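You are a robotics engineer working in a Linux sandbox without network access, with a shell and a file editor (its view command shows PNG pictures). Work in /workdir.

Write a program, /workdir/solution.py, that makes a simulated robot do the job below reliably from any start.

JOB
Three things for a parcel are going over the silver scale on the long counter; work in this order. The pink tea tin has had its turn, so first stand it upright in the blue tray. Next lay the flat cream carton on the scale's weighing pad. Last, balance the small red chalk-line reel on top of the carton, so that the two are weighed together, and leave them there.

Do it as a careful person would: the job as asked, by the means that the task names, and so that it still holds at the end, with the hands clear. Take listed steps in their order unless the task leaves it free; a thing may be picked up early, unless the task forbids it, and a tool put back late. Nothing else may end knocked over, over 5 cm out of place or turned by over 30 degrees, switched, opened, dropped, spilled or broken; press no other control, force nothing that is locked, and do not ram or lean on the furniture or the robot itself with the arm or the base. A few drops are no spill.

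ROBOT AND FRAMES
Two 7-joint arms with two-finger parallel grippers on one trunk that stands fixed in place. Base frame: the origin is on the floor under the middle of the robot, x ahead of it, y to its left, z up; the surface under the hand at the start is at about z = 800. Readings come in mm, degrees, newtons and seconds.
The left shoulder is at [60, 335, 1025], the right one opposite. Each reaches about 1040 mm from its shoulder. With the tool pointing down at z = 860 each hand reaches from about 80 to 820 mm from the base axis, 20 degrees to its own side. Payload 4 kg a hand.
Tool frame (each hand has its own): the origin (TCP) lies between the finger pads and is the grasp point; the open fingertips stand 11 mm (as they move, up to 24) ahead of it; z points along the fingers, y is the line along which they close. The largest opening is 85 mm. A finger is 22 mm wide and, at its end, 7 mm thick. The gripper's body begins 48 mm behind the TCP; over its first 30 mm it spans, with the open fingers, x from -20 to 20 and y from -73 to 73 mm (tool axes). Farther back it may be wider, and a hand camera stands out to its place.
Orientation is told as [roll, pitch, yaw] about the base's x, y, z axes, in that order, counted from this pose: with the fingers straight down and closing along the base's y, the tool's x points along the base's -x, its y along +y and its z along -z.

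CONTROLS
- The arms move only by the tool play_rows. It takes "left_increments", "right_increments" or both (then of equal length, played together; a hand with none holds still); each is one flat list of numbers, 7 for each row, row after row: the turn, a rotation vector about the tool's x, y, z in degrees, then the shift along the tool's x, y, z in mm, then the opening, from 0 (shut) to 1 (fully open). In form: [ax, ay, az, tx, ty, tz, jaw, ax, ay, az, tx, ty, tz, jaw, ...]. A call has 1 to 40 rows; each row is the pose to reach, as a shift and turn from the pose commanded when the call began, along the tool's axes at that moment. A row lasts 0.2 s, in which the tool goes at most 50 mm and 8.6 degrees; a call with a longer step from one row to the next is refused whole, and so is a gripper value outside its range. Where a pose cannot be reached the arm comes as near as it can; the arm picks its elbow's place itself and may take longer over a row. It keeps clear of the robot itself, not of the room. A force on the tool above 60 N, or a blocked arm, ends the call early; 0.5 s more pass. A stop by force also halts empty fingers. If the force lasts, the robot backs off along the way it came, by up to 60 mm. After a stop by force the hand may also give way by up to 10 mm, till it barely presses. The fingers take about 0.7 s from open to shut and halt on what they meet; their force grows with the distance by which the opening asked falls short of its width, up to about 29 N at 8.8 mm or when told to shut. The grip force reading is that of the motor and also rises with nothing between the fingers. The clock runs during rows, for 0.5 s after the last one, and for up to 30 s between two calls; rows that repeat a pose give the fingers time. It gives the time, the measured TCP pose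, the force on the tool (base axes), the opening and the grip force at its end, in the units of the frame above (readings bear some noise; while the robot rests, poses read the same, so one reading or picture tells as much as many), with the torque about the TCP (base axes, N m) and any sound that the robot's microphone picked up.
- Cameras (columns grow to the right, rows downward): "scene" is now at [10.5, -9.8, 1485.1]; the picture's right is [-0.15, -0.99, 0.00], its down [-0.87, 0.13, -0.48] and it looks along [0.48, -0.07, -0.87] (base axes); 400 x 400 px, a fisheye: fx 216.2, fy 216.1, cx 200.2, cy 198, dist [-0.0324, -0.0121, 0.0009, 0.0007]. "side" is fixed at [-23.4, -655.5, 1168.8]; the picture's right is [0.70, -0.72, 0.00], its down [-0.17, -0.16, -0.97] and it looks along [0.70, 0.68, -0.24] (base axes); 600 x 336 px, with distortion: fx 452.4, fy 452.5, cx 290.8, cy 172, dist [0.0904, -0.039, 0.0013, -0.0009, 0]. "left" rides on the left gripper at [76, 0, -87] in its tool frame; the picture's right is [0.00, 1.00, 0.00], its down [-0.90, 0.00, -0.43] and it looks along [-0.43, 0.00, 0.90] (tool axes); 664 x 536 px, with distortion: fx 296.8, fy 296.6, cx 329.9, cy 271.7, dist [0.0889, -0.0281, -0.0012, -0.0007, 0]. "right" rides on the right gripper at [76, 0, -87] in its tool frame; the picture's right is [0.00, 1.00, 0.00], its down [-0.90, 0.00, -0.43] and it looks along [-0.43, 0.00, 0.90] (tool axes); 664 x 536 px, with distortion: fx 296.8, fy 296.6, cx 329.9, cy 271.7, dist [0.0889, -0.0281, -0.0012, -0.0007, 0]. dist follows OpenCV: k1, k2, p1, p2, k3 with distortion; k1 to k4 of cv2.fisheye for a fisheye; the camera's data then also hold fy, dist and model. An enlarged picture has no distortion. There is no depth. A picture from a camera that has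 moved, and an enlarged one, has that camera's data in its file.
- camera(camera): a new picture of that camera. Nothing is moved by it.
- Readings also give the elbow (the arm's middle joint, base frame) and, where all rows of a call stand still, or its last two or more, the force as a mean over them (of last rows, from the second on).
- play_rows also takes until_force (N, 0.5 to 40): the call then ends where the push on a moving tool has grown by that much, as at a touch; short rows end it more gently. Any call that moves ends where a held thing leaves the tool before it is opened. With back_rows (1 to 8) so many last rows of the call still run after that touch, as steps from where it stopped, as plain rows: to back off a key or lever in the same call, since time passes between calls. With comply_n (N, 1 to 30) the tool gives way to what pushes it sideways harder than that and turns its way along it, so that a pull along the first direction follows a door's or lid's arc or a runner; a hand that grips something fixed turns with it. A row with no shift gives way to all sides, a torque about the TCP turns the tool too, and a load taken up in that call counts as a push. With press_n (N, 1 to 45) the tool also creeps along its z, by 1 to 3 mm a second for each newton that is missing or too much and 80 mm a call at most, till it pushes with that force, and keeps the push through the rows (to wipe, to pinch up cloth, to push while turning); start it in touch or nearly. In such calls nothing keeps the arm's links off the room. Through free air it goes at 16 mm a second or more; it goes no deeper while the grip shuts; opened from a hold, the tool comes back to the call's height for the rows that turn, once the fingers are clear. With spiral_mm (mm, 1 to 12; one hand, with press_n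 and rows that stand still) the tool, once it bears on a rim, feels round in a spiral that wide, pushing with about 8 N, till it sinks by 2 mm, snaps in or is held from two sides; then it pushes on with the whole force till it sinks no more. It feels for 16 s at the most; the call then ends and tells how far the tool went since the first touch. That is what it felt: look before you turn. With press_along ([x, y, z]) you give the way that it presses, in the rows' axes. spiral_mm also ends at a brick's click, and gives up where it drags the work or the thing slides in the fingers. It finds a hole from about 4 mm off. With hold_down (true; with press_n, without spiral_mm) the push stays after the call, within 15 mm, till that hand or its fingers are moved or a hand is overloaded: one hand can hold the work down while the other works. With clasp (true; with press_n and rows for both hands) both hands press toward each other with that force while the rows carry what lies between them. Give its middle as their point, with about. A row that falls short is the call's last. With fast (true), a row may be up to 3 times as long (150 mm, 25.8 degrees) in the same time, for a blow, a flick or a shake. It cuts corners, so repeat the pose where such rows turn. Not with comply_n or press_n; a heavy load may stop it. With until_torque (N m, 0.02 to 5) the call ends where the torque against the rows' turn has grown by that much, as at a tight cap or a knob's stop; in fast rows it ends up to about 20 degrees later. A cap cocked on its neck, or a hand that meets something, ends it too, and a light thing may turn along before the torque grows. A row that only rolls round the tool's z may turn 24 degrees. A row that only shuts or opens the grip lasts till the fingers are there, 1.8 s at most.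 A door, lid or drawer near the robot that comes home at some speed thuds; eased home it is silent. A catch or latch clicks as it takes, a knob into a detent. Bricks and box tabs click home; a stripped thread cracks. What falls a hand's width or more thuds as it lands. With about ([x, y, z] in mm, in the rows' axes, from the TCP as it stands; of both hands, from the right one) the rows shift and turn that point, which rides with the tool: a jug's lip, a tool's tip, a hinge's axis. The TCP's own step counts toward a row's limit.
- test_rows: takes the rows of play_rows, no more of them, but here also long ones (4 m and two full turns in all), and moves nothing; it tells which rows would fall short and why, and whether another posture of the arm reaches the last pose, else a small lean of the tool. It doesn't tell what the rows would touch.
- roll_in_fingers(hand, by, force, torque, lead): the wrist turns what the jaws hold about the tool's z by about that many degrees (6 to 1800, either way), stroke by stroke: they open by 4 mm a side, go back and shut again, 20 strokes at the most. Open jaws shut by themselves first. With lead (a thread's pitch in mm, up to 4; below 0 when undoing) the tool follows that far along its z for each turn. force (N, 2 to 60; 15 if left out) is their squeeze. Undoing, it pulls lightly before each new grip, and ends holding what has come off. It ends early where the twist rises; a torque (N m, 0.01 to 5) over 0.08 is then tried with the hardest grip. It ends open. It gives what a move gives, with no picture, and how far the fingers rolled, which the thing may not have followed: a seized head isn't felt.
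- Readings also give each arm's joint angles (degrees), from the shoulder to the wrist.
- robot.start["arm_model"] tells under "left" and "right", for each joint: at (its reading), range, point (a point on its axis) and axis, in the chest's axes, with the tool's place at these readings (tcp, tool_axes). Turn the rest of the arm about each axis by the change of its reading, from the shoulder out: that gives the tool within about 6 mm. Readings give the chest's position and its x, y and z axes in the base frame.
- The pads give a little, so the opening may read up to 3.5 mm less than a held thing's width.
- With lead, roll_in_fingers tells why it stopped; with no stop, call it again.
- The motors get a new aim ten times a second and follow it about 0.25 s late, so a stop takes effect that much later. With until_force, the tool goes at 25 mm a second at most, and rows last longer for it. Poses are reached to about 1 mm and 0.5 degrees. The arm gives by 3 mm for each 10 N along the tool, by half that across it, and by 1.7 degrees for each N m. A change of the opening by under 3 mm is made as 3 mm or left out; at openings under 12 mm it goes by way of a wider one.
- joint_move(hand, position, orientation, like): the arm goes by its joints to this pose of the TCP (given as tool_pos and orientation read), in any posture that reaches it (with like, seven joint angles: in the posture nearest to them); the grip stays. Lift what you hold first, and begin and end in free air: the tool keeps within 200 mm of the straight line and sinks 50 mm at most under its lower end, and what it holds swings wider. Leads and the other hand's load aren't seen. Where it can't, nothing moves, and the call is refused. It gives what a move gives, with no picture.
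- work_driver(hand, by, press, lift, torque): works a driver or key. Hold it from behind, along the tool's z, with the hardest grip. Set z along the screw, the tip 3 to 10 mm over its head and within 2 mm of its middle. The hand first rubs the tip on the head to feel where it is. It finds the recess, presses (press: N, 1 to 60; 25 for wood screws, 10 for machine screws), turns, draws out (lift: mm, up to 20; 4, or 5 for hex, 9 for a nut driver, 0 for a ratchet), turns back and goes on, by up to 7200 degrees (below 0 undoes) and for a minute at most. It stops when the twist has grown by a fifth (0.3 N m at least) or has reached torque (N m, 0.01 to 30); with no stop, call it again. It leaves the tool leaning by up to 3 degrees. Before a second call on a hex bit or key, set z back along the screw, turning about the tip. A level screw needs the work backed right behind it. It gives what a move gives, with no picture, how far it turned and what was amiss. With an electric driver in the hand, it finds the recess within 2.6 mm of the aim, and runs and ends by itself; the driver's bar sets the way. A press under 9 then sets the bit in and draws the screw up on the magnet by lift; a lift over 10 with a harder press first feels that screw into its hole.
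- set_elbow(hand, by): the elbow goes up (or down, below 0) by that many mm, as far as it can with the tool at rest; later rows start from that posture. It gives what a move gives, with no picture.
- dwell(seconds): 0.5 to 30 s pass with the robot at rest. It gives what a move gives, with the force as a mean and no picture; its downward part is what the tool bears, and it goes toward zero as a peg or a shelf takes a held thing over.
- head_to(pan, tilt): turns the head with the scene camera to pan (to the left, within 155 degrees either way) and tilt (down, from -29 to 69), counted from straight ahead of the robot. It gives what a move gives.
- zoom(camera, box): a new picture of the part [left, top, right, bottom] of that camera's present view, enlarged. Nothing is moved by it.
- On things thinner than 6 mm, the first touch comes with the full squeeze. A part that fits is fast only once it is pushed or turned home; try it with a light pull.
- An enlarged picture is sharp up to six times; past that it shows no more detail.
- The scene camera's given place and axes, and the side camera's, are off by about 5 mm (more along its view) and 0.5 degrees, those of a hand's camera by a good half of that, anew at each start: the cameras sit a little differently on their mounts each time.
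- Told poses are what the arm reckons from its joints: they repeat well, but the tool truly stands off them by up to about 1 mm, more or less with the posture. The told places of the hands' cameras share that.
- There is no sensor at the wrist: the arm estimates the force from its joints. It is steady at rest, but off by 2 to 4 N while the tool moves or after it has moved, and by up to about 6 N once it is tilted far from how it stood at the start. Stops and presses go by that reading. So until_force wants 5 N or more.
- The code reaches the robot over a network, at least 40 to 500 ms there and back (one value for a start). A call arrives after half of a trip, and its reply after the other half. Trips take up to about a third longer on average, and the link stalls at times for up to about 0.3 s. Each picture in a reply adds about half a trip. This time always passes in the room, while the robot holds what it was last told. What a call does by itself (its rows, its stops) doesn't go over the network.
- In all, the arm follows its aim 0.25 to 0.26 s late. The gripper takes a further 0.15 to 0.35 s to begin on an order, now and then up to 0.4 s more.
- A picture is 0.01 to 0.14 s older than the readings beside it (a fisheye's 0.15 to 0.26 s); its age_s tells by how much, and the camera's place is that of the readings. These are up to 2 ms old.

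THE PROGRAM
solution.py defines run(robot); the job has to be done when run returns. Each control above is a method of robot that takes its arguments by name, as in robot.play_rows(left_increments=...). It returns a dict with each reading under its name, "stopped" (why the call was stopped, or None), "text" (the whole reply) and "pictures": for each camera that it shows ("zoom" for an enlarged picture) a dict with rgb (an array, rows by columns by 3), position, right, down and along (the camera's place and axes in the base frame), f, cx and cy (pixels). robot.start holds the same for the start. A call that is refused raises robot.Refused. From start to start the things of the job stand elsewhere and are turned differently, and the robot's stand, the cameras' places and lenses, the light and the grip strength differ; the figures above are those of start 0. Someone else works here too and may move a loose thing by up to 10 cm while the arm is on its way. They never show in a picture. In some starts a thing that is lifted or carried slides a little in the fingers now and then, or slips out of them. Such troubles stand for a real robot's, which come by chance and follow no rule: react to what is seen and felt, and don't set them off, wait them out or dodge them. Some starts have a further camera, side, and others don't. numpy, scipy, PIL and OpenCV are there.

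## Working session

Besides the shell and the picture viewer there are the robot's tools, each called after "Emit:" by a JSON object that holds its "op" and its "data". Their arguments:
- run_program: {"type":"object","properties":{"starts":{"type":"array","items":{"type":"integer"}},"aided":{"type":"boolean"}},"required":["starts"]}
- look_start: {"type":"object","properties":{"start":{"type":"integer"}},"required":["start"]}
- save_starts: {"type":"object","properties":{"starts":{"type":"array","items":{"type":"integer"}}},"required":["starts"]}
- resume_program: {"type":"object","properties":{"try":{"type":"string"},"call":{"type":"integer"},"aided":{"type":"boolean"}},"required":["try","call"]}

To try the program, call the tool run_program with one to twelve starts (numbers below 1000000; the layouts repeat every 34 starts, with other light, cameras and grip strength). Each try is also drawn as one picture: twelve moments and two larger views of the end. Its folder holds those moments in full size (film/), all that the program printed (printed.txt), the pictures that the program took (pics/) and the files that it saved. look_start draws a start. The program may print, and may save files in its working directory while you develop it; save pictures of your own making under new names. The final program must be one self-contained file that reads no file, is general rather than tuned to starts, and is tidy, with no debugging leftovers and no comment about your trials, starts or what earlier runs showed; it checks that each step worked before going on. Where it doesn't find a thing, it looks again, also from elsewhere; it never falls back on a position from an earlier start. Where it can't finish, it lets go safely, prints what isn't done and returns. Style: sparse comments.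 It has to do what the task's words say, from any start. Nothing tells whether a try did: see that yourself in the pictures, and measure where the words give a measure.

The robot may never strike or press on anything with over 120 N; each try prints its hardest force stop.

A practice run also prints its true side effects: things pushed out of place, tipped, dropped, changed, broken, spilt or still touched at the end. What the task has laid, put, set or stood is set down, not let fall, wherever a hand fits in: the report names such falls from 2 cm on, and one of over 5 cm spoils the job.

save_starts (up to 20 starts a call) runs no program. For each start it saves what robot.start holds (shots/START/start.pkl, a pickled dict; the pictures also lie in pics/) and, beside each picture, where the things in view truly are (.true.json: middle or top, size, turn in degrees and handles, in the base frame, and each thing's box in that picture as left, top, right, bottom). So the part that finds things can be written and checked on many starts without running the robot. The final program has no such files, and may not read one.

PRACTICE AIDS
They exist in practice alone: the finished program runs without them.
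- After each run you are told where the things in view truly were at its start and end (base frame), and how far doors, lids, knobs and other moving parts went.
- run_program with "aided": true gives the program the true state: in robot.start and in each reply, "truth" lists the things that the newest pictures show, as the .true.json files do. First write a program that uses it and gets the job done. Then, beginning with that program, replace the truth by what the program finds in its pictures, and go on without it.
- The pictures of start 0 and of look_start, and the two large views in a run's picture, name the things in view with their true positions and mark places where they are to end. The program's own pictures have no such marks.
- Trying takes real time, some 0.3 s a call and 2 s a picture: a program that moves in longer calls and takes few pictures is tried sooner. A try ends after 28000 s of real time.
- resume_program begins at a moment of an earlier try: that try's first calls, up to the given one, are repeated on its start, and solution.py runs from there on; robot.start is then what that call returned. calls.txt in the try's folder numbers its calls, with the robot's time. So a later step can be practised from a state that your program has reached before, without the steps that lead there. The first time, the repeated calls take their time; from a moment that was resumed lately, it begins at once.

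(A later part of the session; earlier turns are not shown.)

View /workdir/m.png

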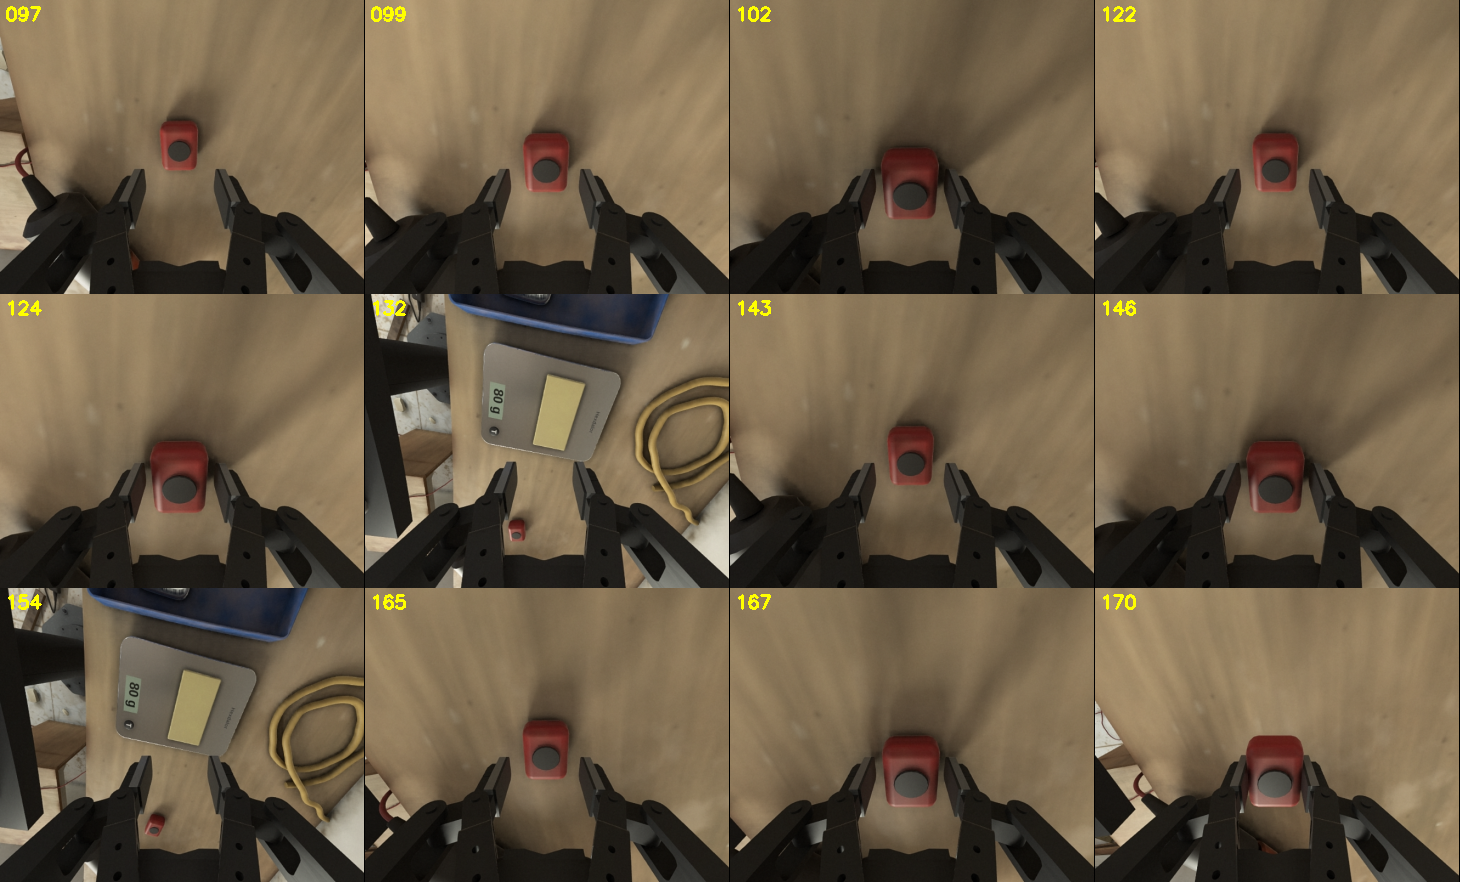

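Emit:
{"op": "run_program", "data": {"starts": [138,139,140,141,142,143,144,145,146,147,148,149], "aided": false}}

```text
start 138: the program ran to its end; ended at 144 s after 98 calls; force stops 0; side effects: none; picture: runs/016_start138/film.png
truly, at the start (base frame, mm): tea tin middle [459.0, -50.0, 874.0], turned -90.0 degrees; parts tray middle [480.0, 237.0, 820.0], turned 82.0 degrees; small carton middle [543.0, -245.0, 809.0], turned 122.0 degrees; parts scale pan top [459.0, -50.0, 818.0], turned -90.0 degrees; chalk line reel middle [380.0, -246.0, 813.0], turned 135.0 degrees; lid middle [459.0, -50.0, 925.0], turned -90.0 degrees; concealed hinge middle [499.0, 151.0, 810.0], turned 81.0 degrees; parts scale middle [441.0, -50.0, 809.0], turned -90.0 degrees; parts scale tare button middle [355.0, -105.0, 819.0], slid to -0.0 (shut 0.0, open 2.0); concealed hinge arm middle [507.0, 197.0, 811.0], turned to -0.0 degrees (shut 0.0, open 100.0); disc sander switch middle [426.0, -520.0, 871.0], slid to 0.0 (shut 0.0, open 12.0); disc sander middle [423.0, -514.0, 856.0], turned -58.0 degrees
truly, at the end (base frame, mm): tea tin middle [478.0, 283.0, 860.0], turned -90.0 degrees; parts tray middle [480.0, 237.0, 820.0], turned 82.0 degrees; small carton middle [458.0, -50.0, 827.0], turned 90.0 degrees; parts scale pan top [459.0, -50.0, 818.0], turned -90.0 degrees; chalk line reel middle [456.0, -50.0, 849.0], turned -90.0 degrees; parts scale tare button middle [355.0, -105.0, 819.0], slid to -0.0 (shut 0.0, open 2.0); parts scale middle [441.0, -50.0, 809.0], turned -90.0 degrees; lid middle [478.0, 283.0, 911.0], turned -90.0 degrees; wad of brown packing middle [570.0, 650.0, 870.0], turned -90.0 degrees; disc sander switch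 middle [426.0, -520.0, 871.0], slid to 0.0 (shut 0.0, open 12.0); disc sander middle [423.0, -514.0, 856.0], turned -58.0 degrees; concealed hinge middle [499.0, 151.0, 810.0], turned 81.0 degrees
truly, parts that move: parts scale tare button slides from 0 (shut) to 2 (open) mm: -0 at the start, -0 to -0 on the way, -0 at the end; concealed hinge arm turns from 0 (shut) to 100 (open) degrees: -0 at the start, -0 to -0 on the way, -0 at the end; disc sander switch slides from 0 (shut) to 12 (open) mm: 0 at the start, 0 to 0 on the way, 0 at the end; right middle base cupboard door turns from 0 (shut) to 100 (open) degrees: 0 at the start, 0 to 0 on the way, 0 at the end
Done: the tin stands in the tray, and the reel rests on the carton on the scale's pad.

start 139: the program ran to its end; ended at 179 s after 108 calls; force stops 0; side effects: none; picture: runs/016_start139/film.png
truly, at the start (base frame, mm): tea tin middle [448.0, 89.0, 874.0], turned -90.0 degrees; parts tray middle [411.0, 289.0, 820.0], turned 173.0 degrees; small carton middle [502.0, -83.0, 809.0], turned -146.0 degrees; parts scale pan top [448.0, 89.0, 818.0], turned -90.0 degrees; chalk line reel middle [500.0, -202.0, 813.0], turned -96.0 degrees; lid middle [448.0, 89.0, 925.0], turned -90.0 degrees; parts scale middle [430.0, 89.0, 809.0], turned -90.0 degrees; concealed hinge arm middle [450.0, 316.0, 811.0], turned to -0.0 degrees (shut 0.0, open 100.0); parts scale tare button middle [344.0, 34.0, 819.0], slid to -0.0 (shut 0.0, open 2.0); concealed hinge middle [497.0, 309.0, 810.0], turned 171.0 degrees; flat foam wrapper middle [668.0, 242.0, 1505.0]
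truly, at the end (base frame, mm): tea tin middle [363.0, 290.0, 860.0], turned -90.0 degrees; parts tray middle [411.0, 289.0, 820.0], turned 173.0 degrees; small carton middle [447.0, 90.0, 827.0], turned -89.0 degrees; parts scale pan top [448.0, 89.0, 818.0], turned -90.0 degrees; chalk line reel middle [448.0, 88.0, 849.0], turned -90.0 degrees; lid middle [363.0, 290.0, 911.0], turned -90.0 degrees; disc sander switch middle [376.0, -470.0, 871.0], slid to 0.0 (shut 0.0, open 12.0); parts scale tare button middle [344.0, 34.0, 819.0], slid to -0.0 (shut 0.0, open 2.0); disc sander middle [373.0, -464.0, 856.0], turned -58.0 degrees; wad of brown packing middle [520.0, 700.0, 870.0], turned -90.0 degrees; concealed hinge arm middle [450.0, 316.0, 811.0], turned to -0.0 degrees (shut 0.0, open 100.0); parts scale middle [430.0, 89.0, 809.0], turned -90.0 degrees; concealed hinge middle [497.0, 309.0, 810.0], turned 171.0 degrees
truly, parts that move: concealed hinge arm turns from 0 (shut) to 100 (open) degrees: -0 at the start, -0 to -0 on the way, -0 at the end; parts scale tare button slides from 0 (shut) to 2 (open) mm: -0 at the start, -0 to -0 on the way, -0 at the end; disc sander switch slides from 0 (shut) to 12 (open) mm: 0 at the start, 0 to 0 on the way, 0 at the end
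Done: the tin stands in the tray, and the reel rests on the carton on the scale's pad.

start 140: the program ran to its end; ended at 138 s after 100 calls; force stops 0; side effects: none; picture: runs/016_start140/film.png
truly, at the start (base frame, mm): tea tin middle [448.0, 68.0, 874.0], turned -90.0 degrees; parts tray middle [499.0, 308.0, 820.0], turned -89.0 degrees; small carton middle [597.0, -351.0, 809.0], turned -111.0 degrees; parts scale pan top [448.0, 68.0, 818.0], turned -90.0 degrees; chalk line reel middle [384.0, -148.0, 813.0], turned 57.0 degrees; lid middle [448.0, 68.0, 925.0], turned -90.0 degrees; disc sander switch middle [376.0, -470.0, 871.0], slid to 0.0 (shut 0.0, open 12.0); disc sander middle [373.0, -464.0, 856.0], turned -58.0 degrees; parts scale middle [430.0, 68.0, 809.0], turned -90.0 degrees; concealed hinge arm middle [466.0, 343.0, 811.0], turned to -0.0 degrees (shut 0.0, open 100.0); parts scale tare button middle [344.0, 13.0, 819.0], slid to -0.0 (shut 0.0, open 2.0); concealed hinge middle [467.0, 390.0, 810.0], turned -91.0 degrees; rubbing stone middle [672.0, 322.0, 810.0], turned -35.0 degrees; water level tube middle [734.0, 27.0, 808.0]
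truly, at the end (base frame, mm): tea tin middle [514.0, 265.0, 860.0], turned -90.0 degrees; parts tray middle [499.0, 308.0, 820.0], turned -89.0 degrees; small carton middle [448.0, 71.0, 827.0], turned -89.0 degrees; parts scale pan top [448.0, 68.0, 818.0], turned -90.0 degrees; chalk line reel middle [448.0, 70.0, 849.0], turned 91.0 degrees; disc sander switch middle [376.0, -470.0, 871.0], slid to 0.0 (shut 0.0, open 12.0); parts scale tare button middle [344.0, 13.0, 819.0], slid to -0.0 (shut 0.0, open 2.0); lid middle [514.0, 265.0, 911.0], turned -90.0 degrees; concealed hinge middle [467.0, 390.0, 810.0], turned -91.0 degrees; disc sander middle [373.0, -464.0, 856.0], turned -58.0 degrees; wad of brown packing middle [520.0, 700.0, 870.0], turned -90.0 degrees; concealed hinge arm middle [466.0, 343.0, 811.0], turned to -0.0 degrees (shut 0.0, open 100.0); parts scale middle [430.0, 68.0, 809.0], turned -90.0 degrees
truly, parts that move: disc sander switch slides from 0 (shut) to 12 (open) mm: 0 at the start, 0 to 0 on the way, 0 at the end; concealed hinge arm turns from 0 (shut) to 100 (open) degrees: -0 at the start, -0 to -0 on the way, -0 at the end; parts scale tare button slides from 0 (shut) to 2 (open) mm: -0 at the start, -0 to -0 on the way, -0 at the end
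Done: the tin stands in the tray, and the reel rests on the carton on the scale's pad.

start 141: the program ran to its end; ended at 161 s after 108 calls; force stops 0; side effects: none; picture: runs/016_start141/film.png
truly, at the start (base frame, mm): tea tin middle [498.0, 136.0, 874.0], turned -90.0 degrees; parts tray middle [480.0, 356.0, 820.0], turned 0.0 degrees; small carton middle [480.0, -122.0, 809.0], turned 163.0 degrees; parts scale pan top [498.0, 136.0, 818.0], turned -90.0 degrees; chalk line reel middle [423.0, 4.0, 813.0], turned 148.0 degrees; lid middle [498.0, 136.0, 925.0], turned -90.0 degrees; concealed hinge middle [397.0, 325.0, 810.0], turned -2.0 degrees; concealed hinge arm middle [444.0, 324.0, 811.0], turned to -0.0 degrees (shut 0.0, open 100.0); parts scale middle [480.0, 136.0, 809.0], turned -90.0 degrees; parts scale tare button middle [394.0, 81.0, 819.0], slid to -0.0 (shut 0.0, open 2.0)
truly, at the end (base frame, mm): tea tin middle [540.0, 356.0, 860.0], turned -89.0 degrees; parts tray middle [480.0, 356.0, 820.0], turned 0.0 degrees; small carton middle [498.0, 137.0, 827.0], turned 90.0 degrees; parts scale pan top [498.0, 136.0, 818.0], turned -90.0 degrees; chalk line reel middle [497.0, 136.0, 849.0], turned -90.0 degrees; disc sander switch middle [426.0, -420.0, 871.0], slid to 0.0 (shut 0.0, open 12.0); lid middle [540.0, 356.0, 911.0], turned -89.0 degrees; disc sander middle [423.0, -414.0, 856.0], turned -58.0 degrees; concealed hinge middle [397.0, 325.0, 810.0], turned -2.0 degrees; concealed hinge arm middle [444.0, 324.0, 811.0], turned to -0.0 degrees (shut 0.0, open 100.0); parts scale tare button middle [394.0, 81.0, 819.0], slid to -0.0 (shut 0.0, open 2.0); wad of brown packing middle [570.0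, 750.0, 870.0], turned -90.0 degrees; parts scale middle [480.0, 136.0, 809.0], turned -90.0 degrees
truly, parts that move: concealed hinge arm turns from 0 (shut) to 100 (open) degrees: -0 at the start, -0 to -0 on the way, -0 at the end; parts scale tare button slides from 0 (shut) to 2 (open) mm: -0 at the start, -0 to -0 on the way, -0 at the end; disc sander switch slides from 0 (shut) to 12 (open) mm: 0 at the start, 0 to 0 on the way, 0 at the end; right middle base cupboard door turns from 0 (shut) to 100 (open) degrees: 0 at the start, 0 to 0 on the way, 0 at the end
Done: the tin stands in the tray, and the reel rests on the carton on the scale's pad.

start 142: the program ran to its end; ended at 174 s after 112 calls; force stops 0; side effects: none; picture: runs/016_start142/film.png
truly, at the start (base frame, mm): tea tin middle [548.0, 61.0, 874.0], turned -90.0 degrees; parts tray middle [477.0, 271.0, 820.0], turned 174.0 degrees; small carton middle [689.0, -293.0, 809.0], turned 95.0 degrees; parts scale pan top [548.0, 61.0, 818.0], turned -90.0 degrees; chalk line reel middle [548.0, -179.0, 813.0], turned 164.0 degrees; lid middle [548.0, 61.0, 925.0], turned -90.0 degrees; parts scale middle [530.0, 61.0, 809.0], turned -90.0 degrees; parts scale tare button middle [444.0, 6.0, 819.0], slid to -0.0 (shut 0.0, open 2.0); concealed hinge arm middle [516.0, 299.0, 811.0], turned to -0.0 degrees (shut 0.0, open 100.0); concealed hinge middle [563.0, 293.0, 810.0], turned 172.0 degrees; disc sander switch middle [476.0, -470.0, 871.0], slid to 0.0 (shut 0.0, open 12.0); disc sander middle [473.0, -464.0, 856.0], turned -58.0 degrees
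truly, at the end (base frame, mm): tea tin middle [432.0, 276.0, 860.0], turned -90.0 degrees; parts tray middle [477.0, 271.0, 820.0], turned 174.0 degrees; small carton middle [551.0, 65.0, 827.0], turned 90.0 degrees; parts scale pan top [548.0, 61.0, 818.0], turned -90.0 degrees; chalk line reel middle [553.0, 62.0, 849.0], turned 90.0 degrees; lid middle [432.0, 276.0, 911.0], turned -90.0 degrees; parts scale tare button middle [444.0, 6.0, 819.0], slid to -0.0 (shut 0.0, open 2.0); disc sander switch middle [476.0, -470.0, 871.0], slid to 0.0 (shut 0.0, open 12.0); disc sander middle [473.0, -464.0, 856.0], turned -58.0 degrees; parts scale middle [530.0, 61.0, 809.0], turned -90.0 degrees; concealed hinge arm middle [516.0, 299.0, 811.0], turned to -0.0 degrees (shut 0.0, open 100.0); wad of brown packing middle [620.0, 700.0, 870.0], turned -90.0 degrees; concealed hinge middle [563.0, 293.0, 810.0], turned 172.0 degrees
truly, parts that move: parts scale tare button slides from 0 (shut) to 2 (open) mm: -0 at the start, -0 to -0 on the way, -0 at the end; concealed hinge arm turns from 0 (shut) to 100 (open) degrees: -0 at the start, -0 to -0 on the way, -0 at the end; disc sander switch slides from 0 (shut) to 12 (open) mm: 0 at the start, 0 to 0 on the way, 0 at the end
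Done: the tin stands in the tray, and the reel rests on the carton on the scale's pad.

start 143: the program ran to its end; ended at 136 s after 98 calls; force stops 0; side effects: none; picture: runs/016_start143/film.png
truly, at the start (base frame, mm): tea tin middle [548.0, 89.0, 874.0], turned -90.0 degrees; parts tray middle [530.0, 309.0, 820.0], turned 0.0 degrees; small carton middle [546.0, -165.0, 809.0], turned 28.0 degrees; parts scale pan top [548.0, 89.0, 818.0], turned -90.0 degrees; chalk line reel middle [462.0, -44.0, 813.0], turned 125.0 degrees; lid middle [548.0, 89.0, 925.0], turned -90.0 degrees; parts scale tare button middle [444.0, 34.0, 819.0], slid to -0.0 (shut 0.0, open 2.0); concealed hinge middle [447.0, 278.0, 810.0], turned -2.0 degrees; concealed hinge arm middle [494.0, 277.0, 811.0], turned to -0.0 degrees (shut 0.0, open 100.0); parts scale middle [530.0, 89.0, 809.0], turned -90.0 degrees; disc sander switch middle [476.0, -470.0, 871.0], slid to 0.0 (shut 0.0, open 12.0); disc sander middle [473.0, -464.0, 856.0], turned -58.0 degrees
truly, at the end (base frame, mm): tea tin middle [589.0, 304.0, 860.0], turned -90.0 degrees; parts tray middle [530.0, 309.0, 820.0], turned 0.0 degrees; small carton middle [546.0, 90.0, 827.0], turned 91.0 degrees; parts scale pan top [548.0, 89.0, 818.0], turned -90.0 degrees; chalk line reel middle [546.0, 88.0, 849.0], turned -90.0 degrees; disc sander switch middle [476.0, -470.0, 871.0], slid to 0.0 (shut 0.0, open 12.0); parts scale tare button middle [444.0, 34.0, 819.0], slid to -0.0 (shut 0.0, open 2.0); disc sander middle [473.0, -464.0, 856.0], turned -58.0 degrees; lid middle [589.0, 304.0, 911.0], turned -90.0 degrees; concealed hinge middle [447.0, 278.0, 810.0], turned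 -2.0 degrees; parts scale middle [530.0, 89.0, 809.0], turned -90.0 degrees; concealed hinge arm middle [494.0, 277.0, 811.0], turned to -0.0 degrees (shut 0.0, open 100.0); wad of brown packing middle [620.0, 700.0, 870.0], turned -90.0 degrees
truly, parts that move: parts scale tare button slides from 0 (shut) to 2 (open) mm: -0 at the start, -0 to -0 on the way, -0 at the end; concealed hinge arm turns from 0 (shut) to 100 (open) degrees: -0 at the start, -0 to -0 on the way, -0 at the end; disc sander switch slides from 0 (shut) to 12 (open) mm: 0 at the start, 0 to 0 on the way, 0 at the end
Done: the tin stands in the tray, and the reel rests on the carton on the scale's pad.

start 144: the program ran to its end; ended at 172 s after 103 calls; force stops 0; side effects: none; picture: runs/016_start144/film.png
truly, at the start (base frame, mm): tea tin middle [448.0, 73.0, 874.0], turned -90.0 degrees; parts tray middle [430.0, 293.0, 820.0], turned 0.0 degrees; small carton middle [596.0, -235.0, 809.0], turned 160.0 degrees; parts scale pan top [448.0, 73.0, 818.0], turned -90.0 degrees; chalk line reel middle [331.0, -259.0, 813.0], turned 142.0 degrees; lid middle [448.0, 73.0, 925.0], turned -90.0 degrees; disc sander switch middle [376.0, -470.0, 871.0], slid to 0.0 (shut 0.0, open 12.0); disc sander middle [373.0, -464.0, 856.0], turned -58.0 degrees; concealed hinge arm middle [394.0, 261.0, 811.0], turned to -0.0 degrees (shut 0.0, open 100.0); concealed hinge middle [347.0, 262.0, 810.0], turned -2.0 degrees; parts scale middle [430.0, 73.0, 809.0], turned -90.0 degrees; parts scale tare button middle [344.0, 18.0, 819.0], slid to -0.0 (shut 0.0, open 2.0); flat foam wrapper middle [668.0, 243.0, 1505.0]
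truly, at the end (base frame, mm): tea tin middle [476.0, 312.0, 860.0], turned -90.0 degrees; parts tray middle [430.0, 293.0, 820.0], turned 0.0 degrees; small carton middle [449.0, 76.0, 827.0], turned 90.0 degrees; parts scale pan top [448.0, 73.0, 818.0], turned -90.0 degrees; chalk line reel middle [450.0, 72.0, 849.0], turned -91.0 degrees; lid middle [476.0, 312.0, 911.0], turned -90.0 degrees; disc sander switch middle [376.0, -470.0, 871.0], slid to 0.0 (shut 0.0, open 12.0); parts scale tare button middle [344.0, 18.0, 819.0], slid to -0.0 (shut 0.0, open 2.0); disc sander middle [373.0, -464.0, 856.0], turned -58.0 degrees; wad of brown packing middle [520.0, 700.0, 870.0], turned -90.0 degrees; parts scale middle [430.0, 73.0, 809.0], turned -90.0 degrees; concealed hinge arm middle [394.0, 261.0, 811.0], turned to -0.0 degrees (shut 0.0, open 100.0); concealed hinge middle [347.0, 262.0, 810.0], turned -2.0 degrees
truly, parts that move: disc sander switch slides from 0 (shut) to 12 (open) mm: 0 at the start, 0 to 0 on the way, 0 at the end; concealed hinge arm turns from 0 (shut) to 100 (open) degrees: -0 at the start, -0 to -0 on the way, -0 at the end; parts scale tare button slides from 0 (shut) to 2 (open) mm: -0 at the start, -0 to -0 on the way, -0 at the end; right middle base cupboard door turns from 0 (shut) to 100 (open) degrees: 0 at the start, 0 to 0 on the way, 0 at the end
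Done: the tin stands in the tray, and the reel rests on the carton on the scale's pad.

start 145: the program ran to its end; ended at 164 s after 108 calls; force stops 0; side effects: none; picture: runs/016_start145/film.png
truly, at the start (base frame, mm): tea tin middle [498.0, 106.0, 874.0], turned -90.0 degrees; parts tray middle [411.0, 326.0, 820.0], turned 1.0 degrees; small carton middle [557.0, -128.0, 809.0], turned 31.0 degrees; parts scale pan top [498.0, 106.0, 818.0], turned -90.0 degrees; chalk line reel middle [574.0, -29.0, 813.0], turned -165.0 degrees; lid middle [498.0, 106.0, 925.0], turned -90.0 degrees; concealed hinge arm middle [376.0, 293.0, 811.0], turned to -0.0 degrees (shut 0.0, open 100.0); parts scale tare button middle [394.0, 51.0, 819.0], slid to -0.0 (shut 0.0, open 2.0); concealed hinge middle [329.0, 293.0, 810.0], turned 0.0 degrees; parts scale middle [480.0, 106.0, 809.0], turned -90.0 degrees
truly, at the end (base frame, mm): tea tin middle [463.0, 344.0, 860.0], turned -90.0 degrees; parts tray middle [411.0, 326.0, 820.0], turned 1.0 degrees; small carton middle [497.0, 107.0, 827.0], turned 91.0 degrees; parts scale pan top [498.0, 106.0, 818.0], turned -90.0 degrees; chalk line reel middle [497.0, 106.0, 849.0], turned -90.0 degrees; lid middle [463.0, 344.0, 911.0], turned -90.0 degrees; disc sander switch middle [426.0, -420.0, 871.0], slid to 0.0 (shut 0.0, open 12.0); disc sander middle [423.0, -414.0, 856.0], turned -58.0 degrees; parts scale tare button middle [394.0, 51.0, 819.0], slid to -0.0 (shut 0.0, open 2.0); concealed hinge arm middle [376.0, 293.0, 811.0], turned to -0.0 degrees (shut 0.0, open 100.0); concealed hinge middle [329.0, 293.0, 810.0], turned 0.0 degrees; parts scale middle [480.0, 106.0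, 809.0], turned -90.0 degrees; wad of brown packing middle [570.0, 750.0, 870.0], turned -90.0 degrees
truly, parts that move: concealed hinge arm turns from 0 (shut) to 100 (open) degrees: -0 at the start, -0 to -0 on the way, -0 at the end; parts scale tare button slides from 0 (shut) to 2 (open) mm: -0 at the start, -0 to -0 on the way, -0 at the end; disc sander switch slides from 0 (shut) to 12 (open) mm: 0 at the start, 0 to 0 on the way, 0 at the end
Done: the tin stands in the tray, and the reel rests on the carton on the scale's pad.

start 146: the program ran to its end; ended at 178 s after 98 calls; force stops 0; side effects: none; picture: runs/016_start146/film.png
truly, at the start (base frame, mm): tea tin middle [498.0, 107.0, 874.0], turned -90.0 degrees; parts tray middle [480.0, 327.0, 820.0], turned 0.0 degrees; small carton middle [524.0, -204.0, 809.0], turned 69.0 degrees; parts scale pan top [498.0, 107.0, 818.0], turned -90.0 degrees; chalk line reel middle [426.0, -63.0, 813.0], turned 74.0 degrees; lid middle [498.0, 107.0, 925.0], turned -90.0 degrees; concealed hinge arm middle [444.0, 295.0, 811.0], turned to -0.0 degrees (shut 0.0, open 100.0); concealed hinge middle [397.0, 296.0, 810.0], turned -2.0 degrees; parts scale middle [480.0, 107.0, 809.0], turned -90.0 degrees; parts scale tare button middle [394.0, 52.0, 819.0], slid to -0.0 (shut 0.0, open 2.0); rubbing stone middle [722.0, 362.0, 810.0], turned -35.0 degrees; wad of brown packing middle [570.0, 650.0, 870.0], turned -90.0 degrees
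truly, at the end (base frame, mm): tea tin middle [526.0, 342.0, 860.0], turned -91.0 degrees; parts tray middle [480.0, 327.0, 820.0], turned 0.0 degrees; small carton middle [498.0, 110.0, 827.0], turned 90.0 degrees; parts scale pan top [498.0, 107.0, 818.0], turned -90.0 degrees; chalk line reel middle [498.0, 109.0, 849.0], turned 90.0 degrees; lid middle [526.0, 342.0, 911.0], turned -91.0 degrees; parts scale tare button middle [394.0, 52.0, 819.0], slid to -0.0 (shut 0.0, open 2.0); wad of brown packing middle [570.0, 650.0, 870.0], turned -90.0 degrees; disc sander switch middle [426.0, -520.0, 871.0], slid to 0.0 (shut 0.0, open 12.0); concealed hinge middle [397.0, 296.0, 810.0], turned -2.0 degrees; concealed hinge arm middle [444.0, 295.0, 811.0], turned to -0.0 degrees (shut 0.0, open 100.0); disc sander middle [423.0, -514.0, 856.0], turned -58.0 degrees; parts scale middle [480.0, 107.0, 809.0], turned -90.0 degrees
truly, parts that move: concealed hinge arm turns from 0 (shut) to 100 (open) degrees: -0 at the start, -0 to -0 on the way, -0 at the end; parts scale tare button slides from 0 (shut) to 2 (open) mm: -0 at the start, -0 to -0 on the way, -0 at the end; disc sander switch slides from 0 (shut) to 12 (open) mm: 0 at the start, 0 to 0 on the way, 0 at the end
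Done: the tin stands in the tray, and the reel rests on the carton on the scale's pad.

start 147: the program ran to its end; ended at 137 s after 98 calls; force stops 0; side effects: none; picture: runs/016_start147/film.png
truly, at the start (base frame, mm): tea tin middle [498.0, 46.0, 874.0], turned -90.0 degrees; parts tray middle [447.0, 282.0, 820.0], turned -150.0 degrees; small carton middle [572.0, -128.0, 809.0], turned 109.0 degrees; parts scale pan top [498.0, 46.0, 818.0], turned -90.0 degrees; chalk line reel middle [417.0, -180.0, 813.0], turned -141.0 degrees; lid middle [498.0, 46.0, 925.0], turned -90.0 degrees; parts scale tare button middle [394.0, -9.0, 819.0], slid to -0.0 (shut 0.0, open 2.0); disc sander switch middle [426.0, -470.0, 871.0], slid to 0.0 (shut 0.0, open 12.0); disc sander middle [423.0, -464.0, 856.0], turned -58.0 degrees; parts scale middle [480.0, 46.0, 809.0], turned -90.0 degrees; concealed hinge arm middle [462.0, 328.0, 811.0], turned to -0.0 degrees (shut 0.0, open 100.0); concealed hinge middle [504.0, 350.0, 810.0], turned -152.0 degrees
truly, at the end (base frame, mm): tea tin middle [401.0, 254.0, 860.0], turned -91.0 degrees; parts tray middle [447.0, 282.0, 820.0], turned -150.0 degrees; small carton middle [499.0, 50.0, 827.0], turned 90.0 degrees; parts scale pan top [498.0, 46.0, 818.0], turned -90.0 degrees; chalk line reel middle [499.0, 50.0, 849.0], turned -91.0 degrees; lid middle [401.0, 254.0, 911.0], turned -91.0 degrees; disc sander switch middle [426.0, -470.0, 871.0], slid to 0.0 (shut 0.0, open 12.0); disc sander middle [423.0, -464.0, 856.0], turned -58.0 degrees; parts scale middle [480.0, 46.0, 809.0], turned -90.0 degrees; concealed hinge arm middle [462.0, 328.0, 811.0], turned to -0.0 degrees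 (shut 0.0, open 100.0); concealed hinge middle [504.0, 350.0, 810.0], turned -152.0 degrees; wad of brown packing middle [570.0, 700.0, 870.0], turned -90.0 degrees
truly, parts that move: parts scale tare button slides from 0 (shut) to 2 (open) mm: -0 at the start, -0 to -0 on the way, -0 at the end; disc sander switch slides from 0 (shut) to 12 (open) mm: 0 at the start, 0 to 0 on the way, 0 at the end; concealed hinge arm turns from 0 (shut) to 100 (open) degrees: -0 at the start, -0 to -0 on the way, -0 at the end; right middle base cupboard door turns from 0 (shut) to 100 (open) degrees: 0 at the start, 0 to 0 on the way, 0 at the end
Done: the tin stands in the tray, and the reel rests on the carton on the scale's pad.

start 148: the program ran to its end; ended at 138 s after 110 calls; force stops 0; side effects: none; picture: runs/016_start148/film.png
truly, at the start (base frame, mm): tea tin middle [448.0, 30.0, 874.0], turned -90.0 degrees; parts tray middle [371.0, 274.0, 820.0], turned 87.0 degrees; small carton middle [659.0, -272.0, 809.0], turned -106.0 degrees; parts scale pan top [448.0, 30.0, 818.0], turned -90.0 degrees; chalk line reel middle [354.0, -210.0, 813.0], turned -105.0 degrees; lid middle [448.0, 30.0, 925.0], turned -90.0 degrees; concealed hinge middle [398.0, 190.0, 810.0], turned 86.0 degrees; concealed hinge arm middle [402.0, 237.0, 811.0], turned to -0.0 degrees (shut 0.0, open 100.0); parts scale middle [430.0, 30.0, 809.0], turned -90.0 degrees; parts scale tare button middle [344.0, -25.0, 819.0], slid to -0.0 (shut 0.0, open 2.0); disc sander switch middle [376.0, -470.0, 871.0], slid to 0.0 (shut 0.0, open 12.0); disc sander middle [373.0, -464.0, 856.0], turned -58.0 degrees; rubbing stone middle [672.0, 285.0, 810.0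], turned -35.0 degrees; water level tube middle [734.0, 27.0, 808.0]
truly, at the end (base frame, mm): tea tin middle [365.0, 325.0, 860.0], turned -90.0 degrees; parts tray middle [371.0, 274.0, 820.0], turned 87.0 degrees; small carton middle [450.0, 33.0, 827.0], turned -91.0 degrees; parts scale pan top [448.0, 30.0, 818.0], turned -90.0 degrees; chalk line reel middle [450.0, 32.0, 849.0], turned -91.0 degrees; lid middle [365.0, 325.0, 911.0], turned -90.0 degrees; parts scale tare button middle [344.0, -25.0, 819.0], slid to -0.0 (shut 0.0, open 2.0); disc sander switch middle [376.0, -470.0, 871.0], slid to 0.0 (shut 0.0, open 12.0); parts scale middle [430.0, 30.0, 809.0], turned -90.0 degrees; disc sander middle [373.0, -464.0, 856.0], turned -58.0 degrees; wad of brown packing middle [520.0, 700.0, 870.0], turned -90.0 degrees; concealed hinge arm middle [402.0, 237.0, 811.0], turned to -0.0 degrees (shut 0.0, open 100.0); concealed hinge middle [398.0, 190.0, 810.0], turned 86.0 degrees
truly, parts that move: concealed hinge arm turns from 0 (shut) to 100 (open) degrees: -0 at the start, -0 to -0 on the way, -0 at the end; parts scale tare button slides from 0 (shut) to 2 (open) mm: -0 at the start, -0 to -0 on the way, -0 at the end; disc sander switch slides from 0 (shut) to 12 (open) mm: 0 at the start, 0 to 0 on the way, 0 at the end; right middle base cupboard door turns from 0 (shut) to 100 (open) degrees: 0 at the start, 0 to 0 on the way, 0 at the end
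Done: the tin stands in the tray, and the reel rests on the carton on the scale's pad.

start 149: the program ran to its end; ended at 154 s after 98 calls; force stops 0; side effects: none; picture: runs/016_start149/film.png
truly, at the start (base frame, mm): tea tin middle [448.0, 89.0, 874.0], turned -90.0 degrees; parts tray middle [339.0, 342.0, 820.0], turned -75.0 degrees; small carton middle [645.0, -253.0, 809.0], turned 46.0 degrees; parts scale pan top [448.0, 89.0, 818.0], turned -90.0 degrees; chalk line reel middle [439.0, -61.0, 813.0], turned -98.0 degrees; lid middle [448.0, 89.0, 925.0], turned -90.0 degrees; parts scale middle [430.0, 89.0, 809.0], turned -90.0 degrees; disc sander switch middle [376.0, -420.0, 871.0], slid to 0.0 (shut 0.0, open 12.0); concealed hinge arm middle [298.0, 368.0, 811.0], turned to -0.0 degrees (shut 0.0, open 100.0); rubbing stone middle [672.0, 343.0, 810.0], turned -35.0 degrees; parts scale tare button middle [344.0, 34.0, 819.0], slid to -0.0 (shut 0.0, open 2.0); disc sander middle [373.0, -414.0, 856.0], turned -58.0 degrees; concealed hinge middle [287.0, 414.0, 810.0], turned -76.0 degrees; water level tube middle [734.0, 77.0, 808.0]
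truly, at the end (base frame, mm): tea tin middle [357.0, 290.0, 860.0], turned -92.0 degrees; parts tray middle [339.0, 342.0, 820.0], turned -75.0 degrees; small carton middle [448.0, 91.0, 827.0], turned 90.0 degrees; parts scale pan top [448.0, 89.0, 818.0], turned -90.0 degrees; chalk line reel middle [450.0, 90.0, 849.0], turned -90.0 degrees; disc sander switch middle [376.0, -420.0, 871.0], slid to 0.0 (shut 0.0, open 12.0); lid middle [357.0, 290.0, 911.0], turned -92.0 degrees; disc sander middle [373.0, -414.0, 856.0], turned -58.0 degrees; concealed hinge middle [287.0, 414.0, 810.0], turned -76.0 degrees; parts scale tare button middle [344.0, 34.0, 819.0], slid to -0.0 (shut 0.0, open 2.0); concealed hinge arm middle [298.0, 368.0, 811.0], turned to -0.0 degrees (shut 0.0, open 100.0); parts scale middle [430.0, 89.0, 809.0], turned -90.0 degrees; wad of brown packing middle [520.0, 750.0, 870.0], turned -90.0 degrees
truly, parts that move: disc sander switch slides from 0 (shut) to 12 (open) mm: 0 at the start, 0 to 0 on the way, 0 at the end; concealed hinge arm turns from 0 (shut) to 100 (open) degrees: -0 at the start, -0 to -0 on the way, -0 at the end; parts scale tare button slides from 0 (shut) to 2 (open) mm: -0 at the start, -0 to -0 on the way, -0 at the end
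Done: the tin stands in the tray, and the reel rests on the carton on the scale's pad.
```

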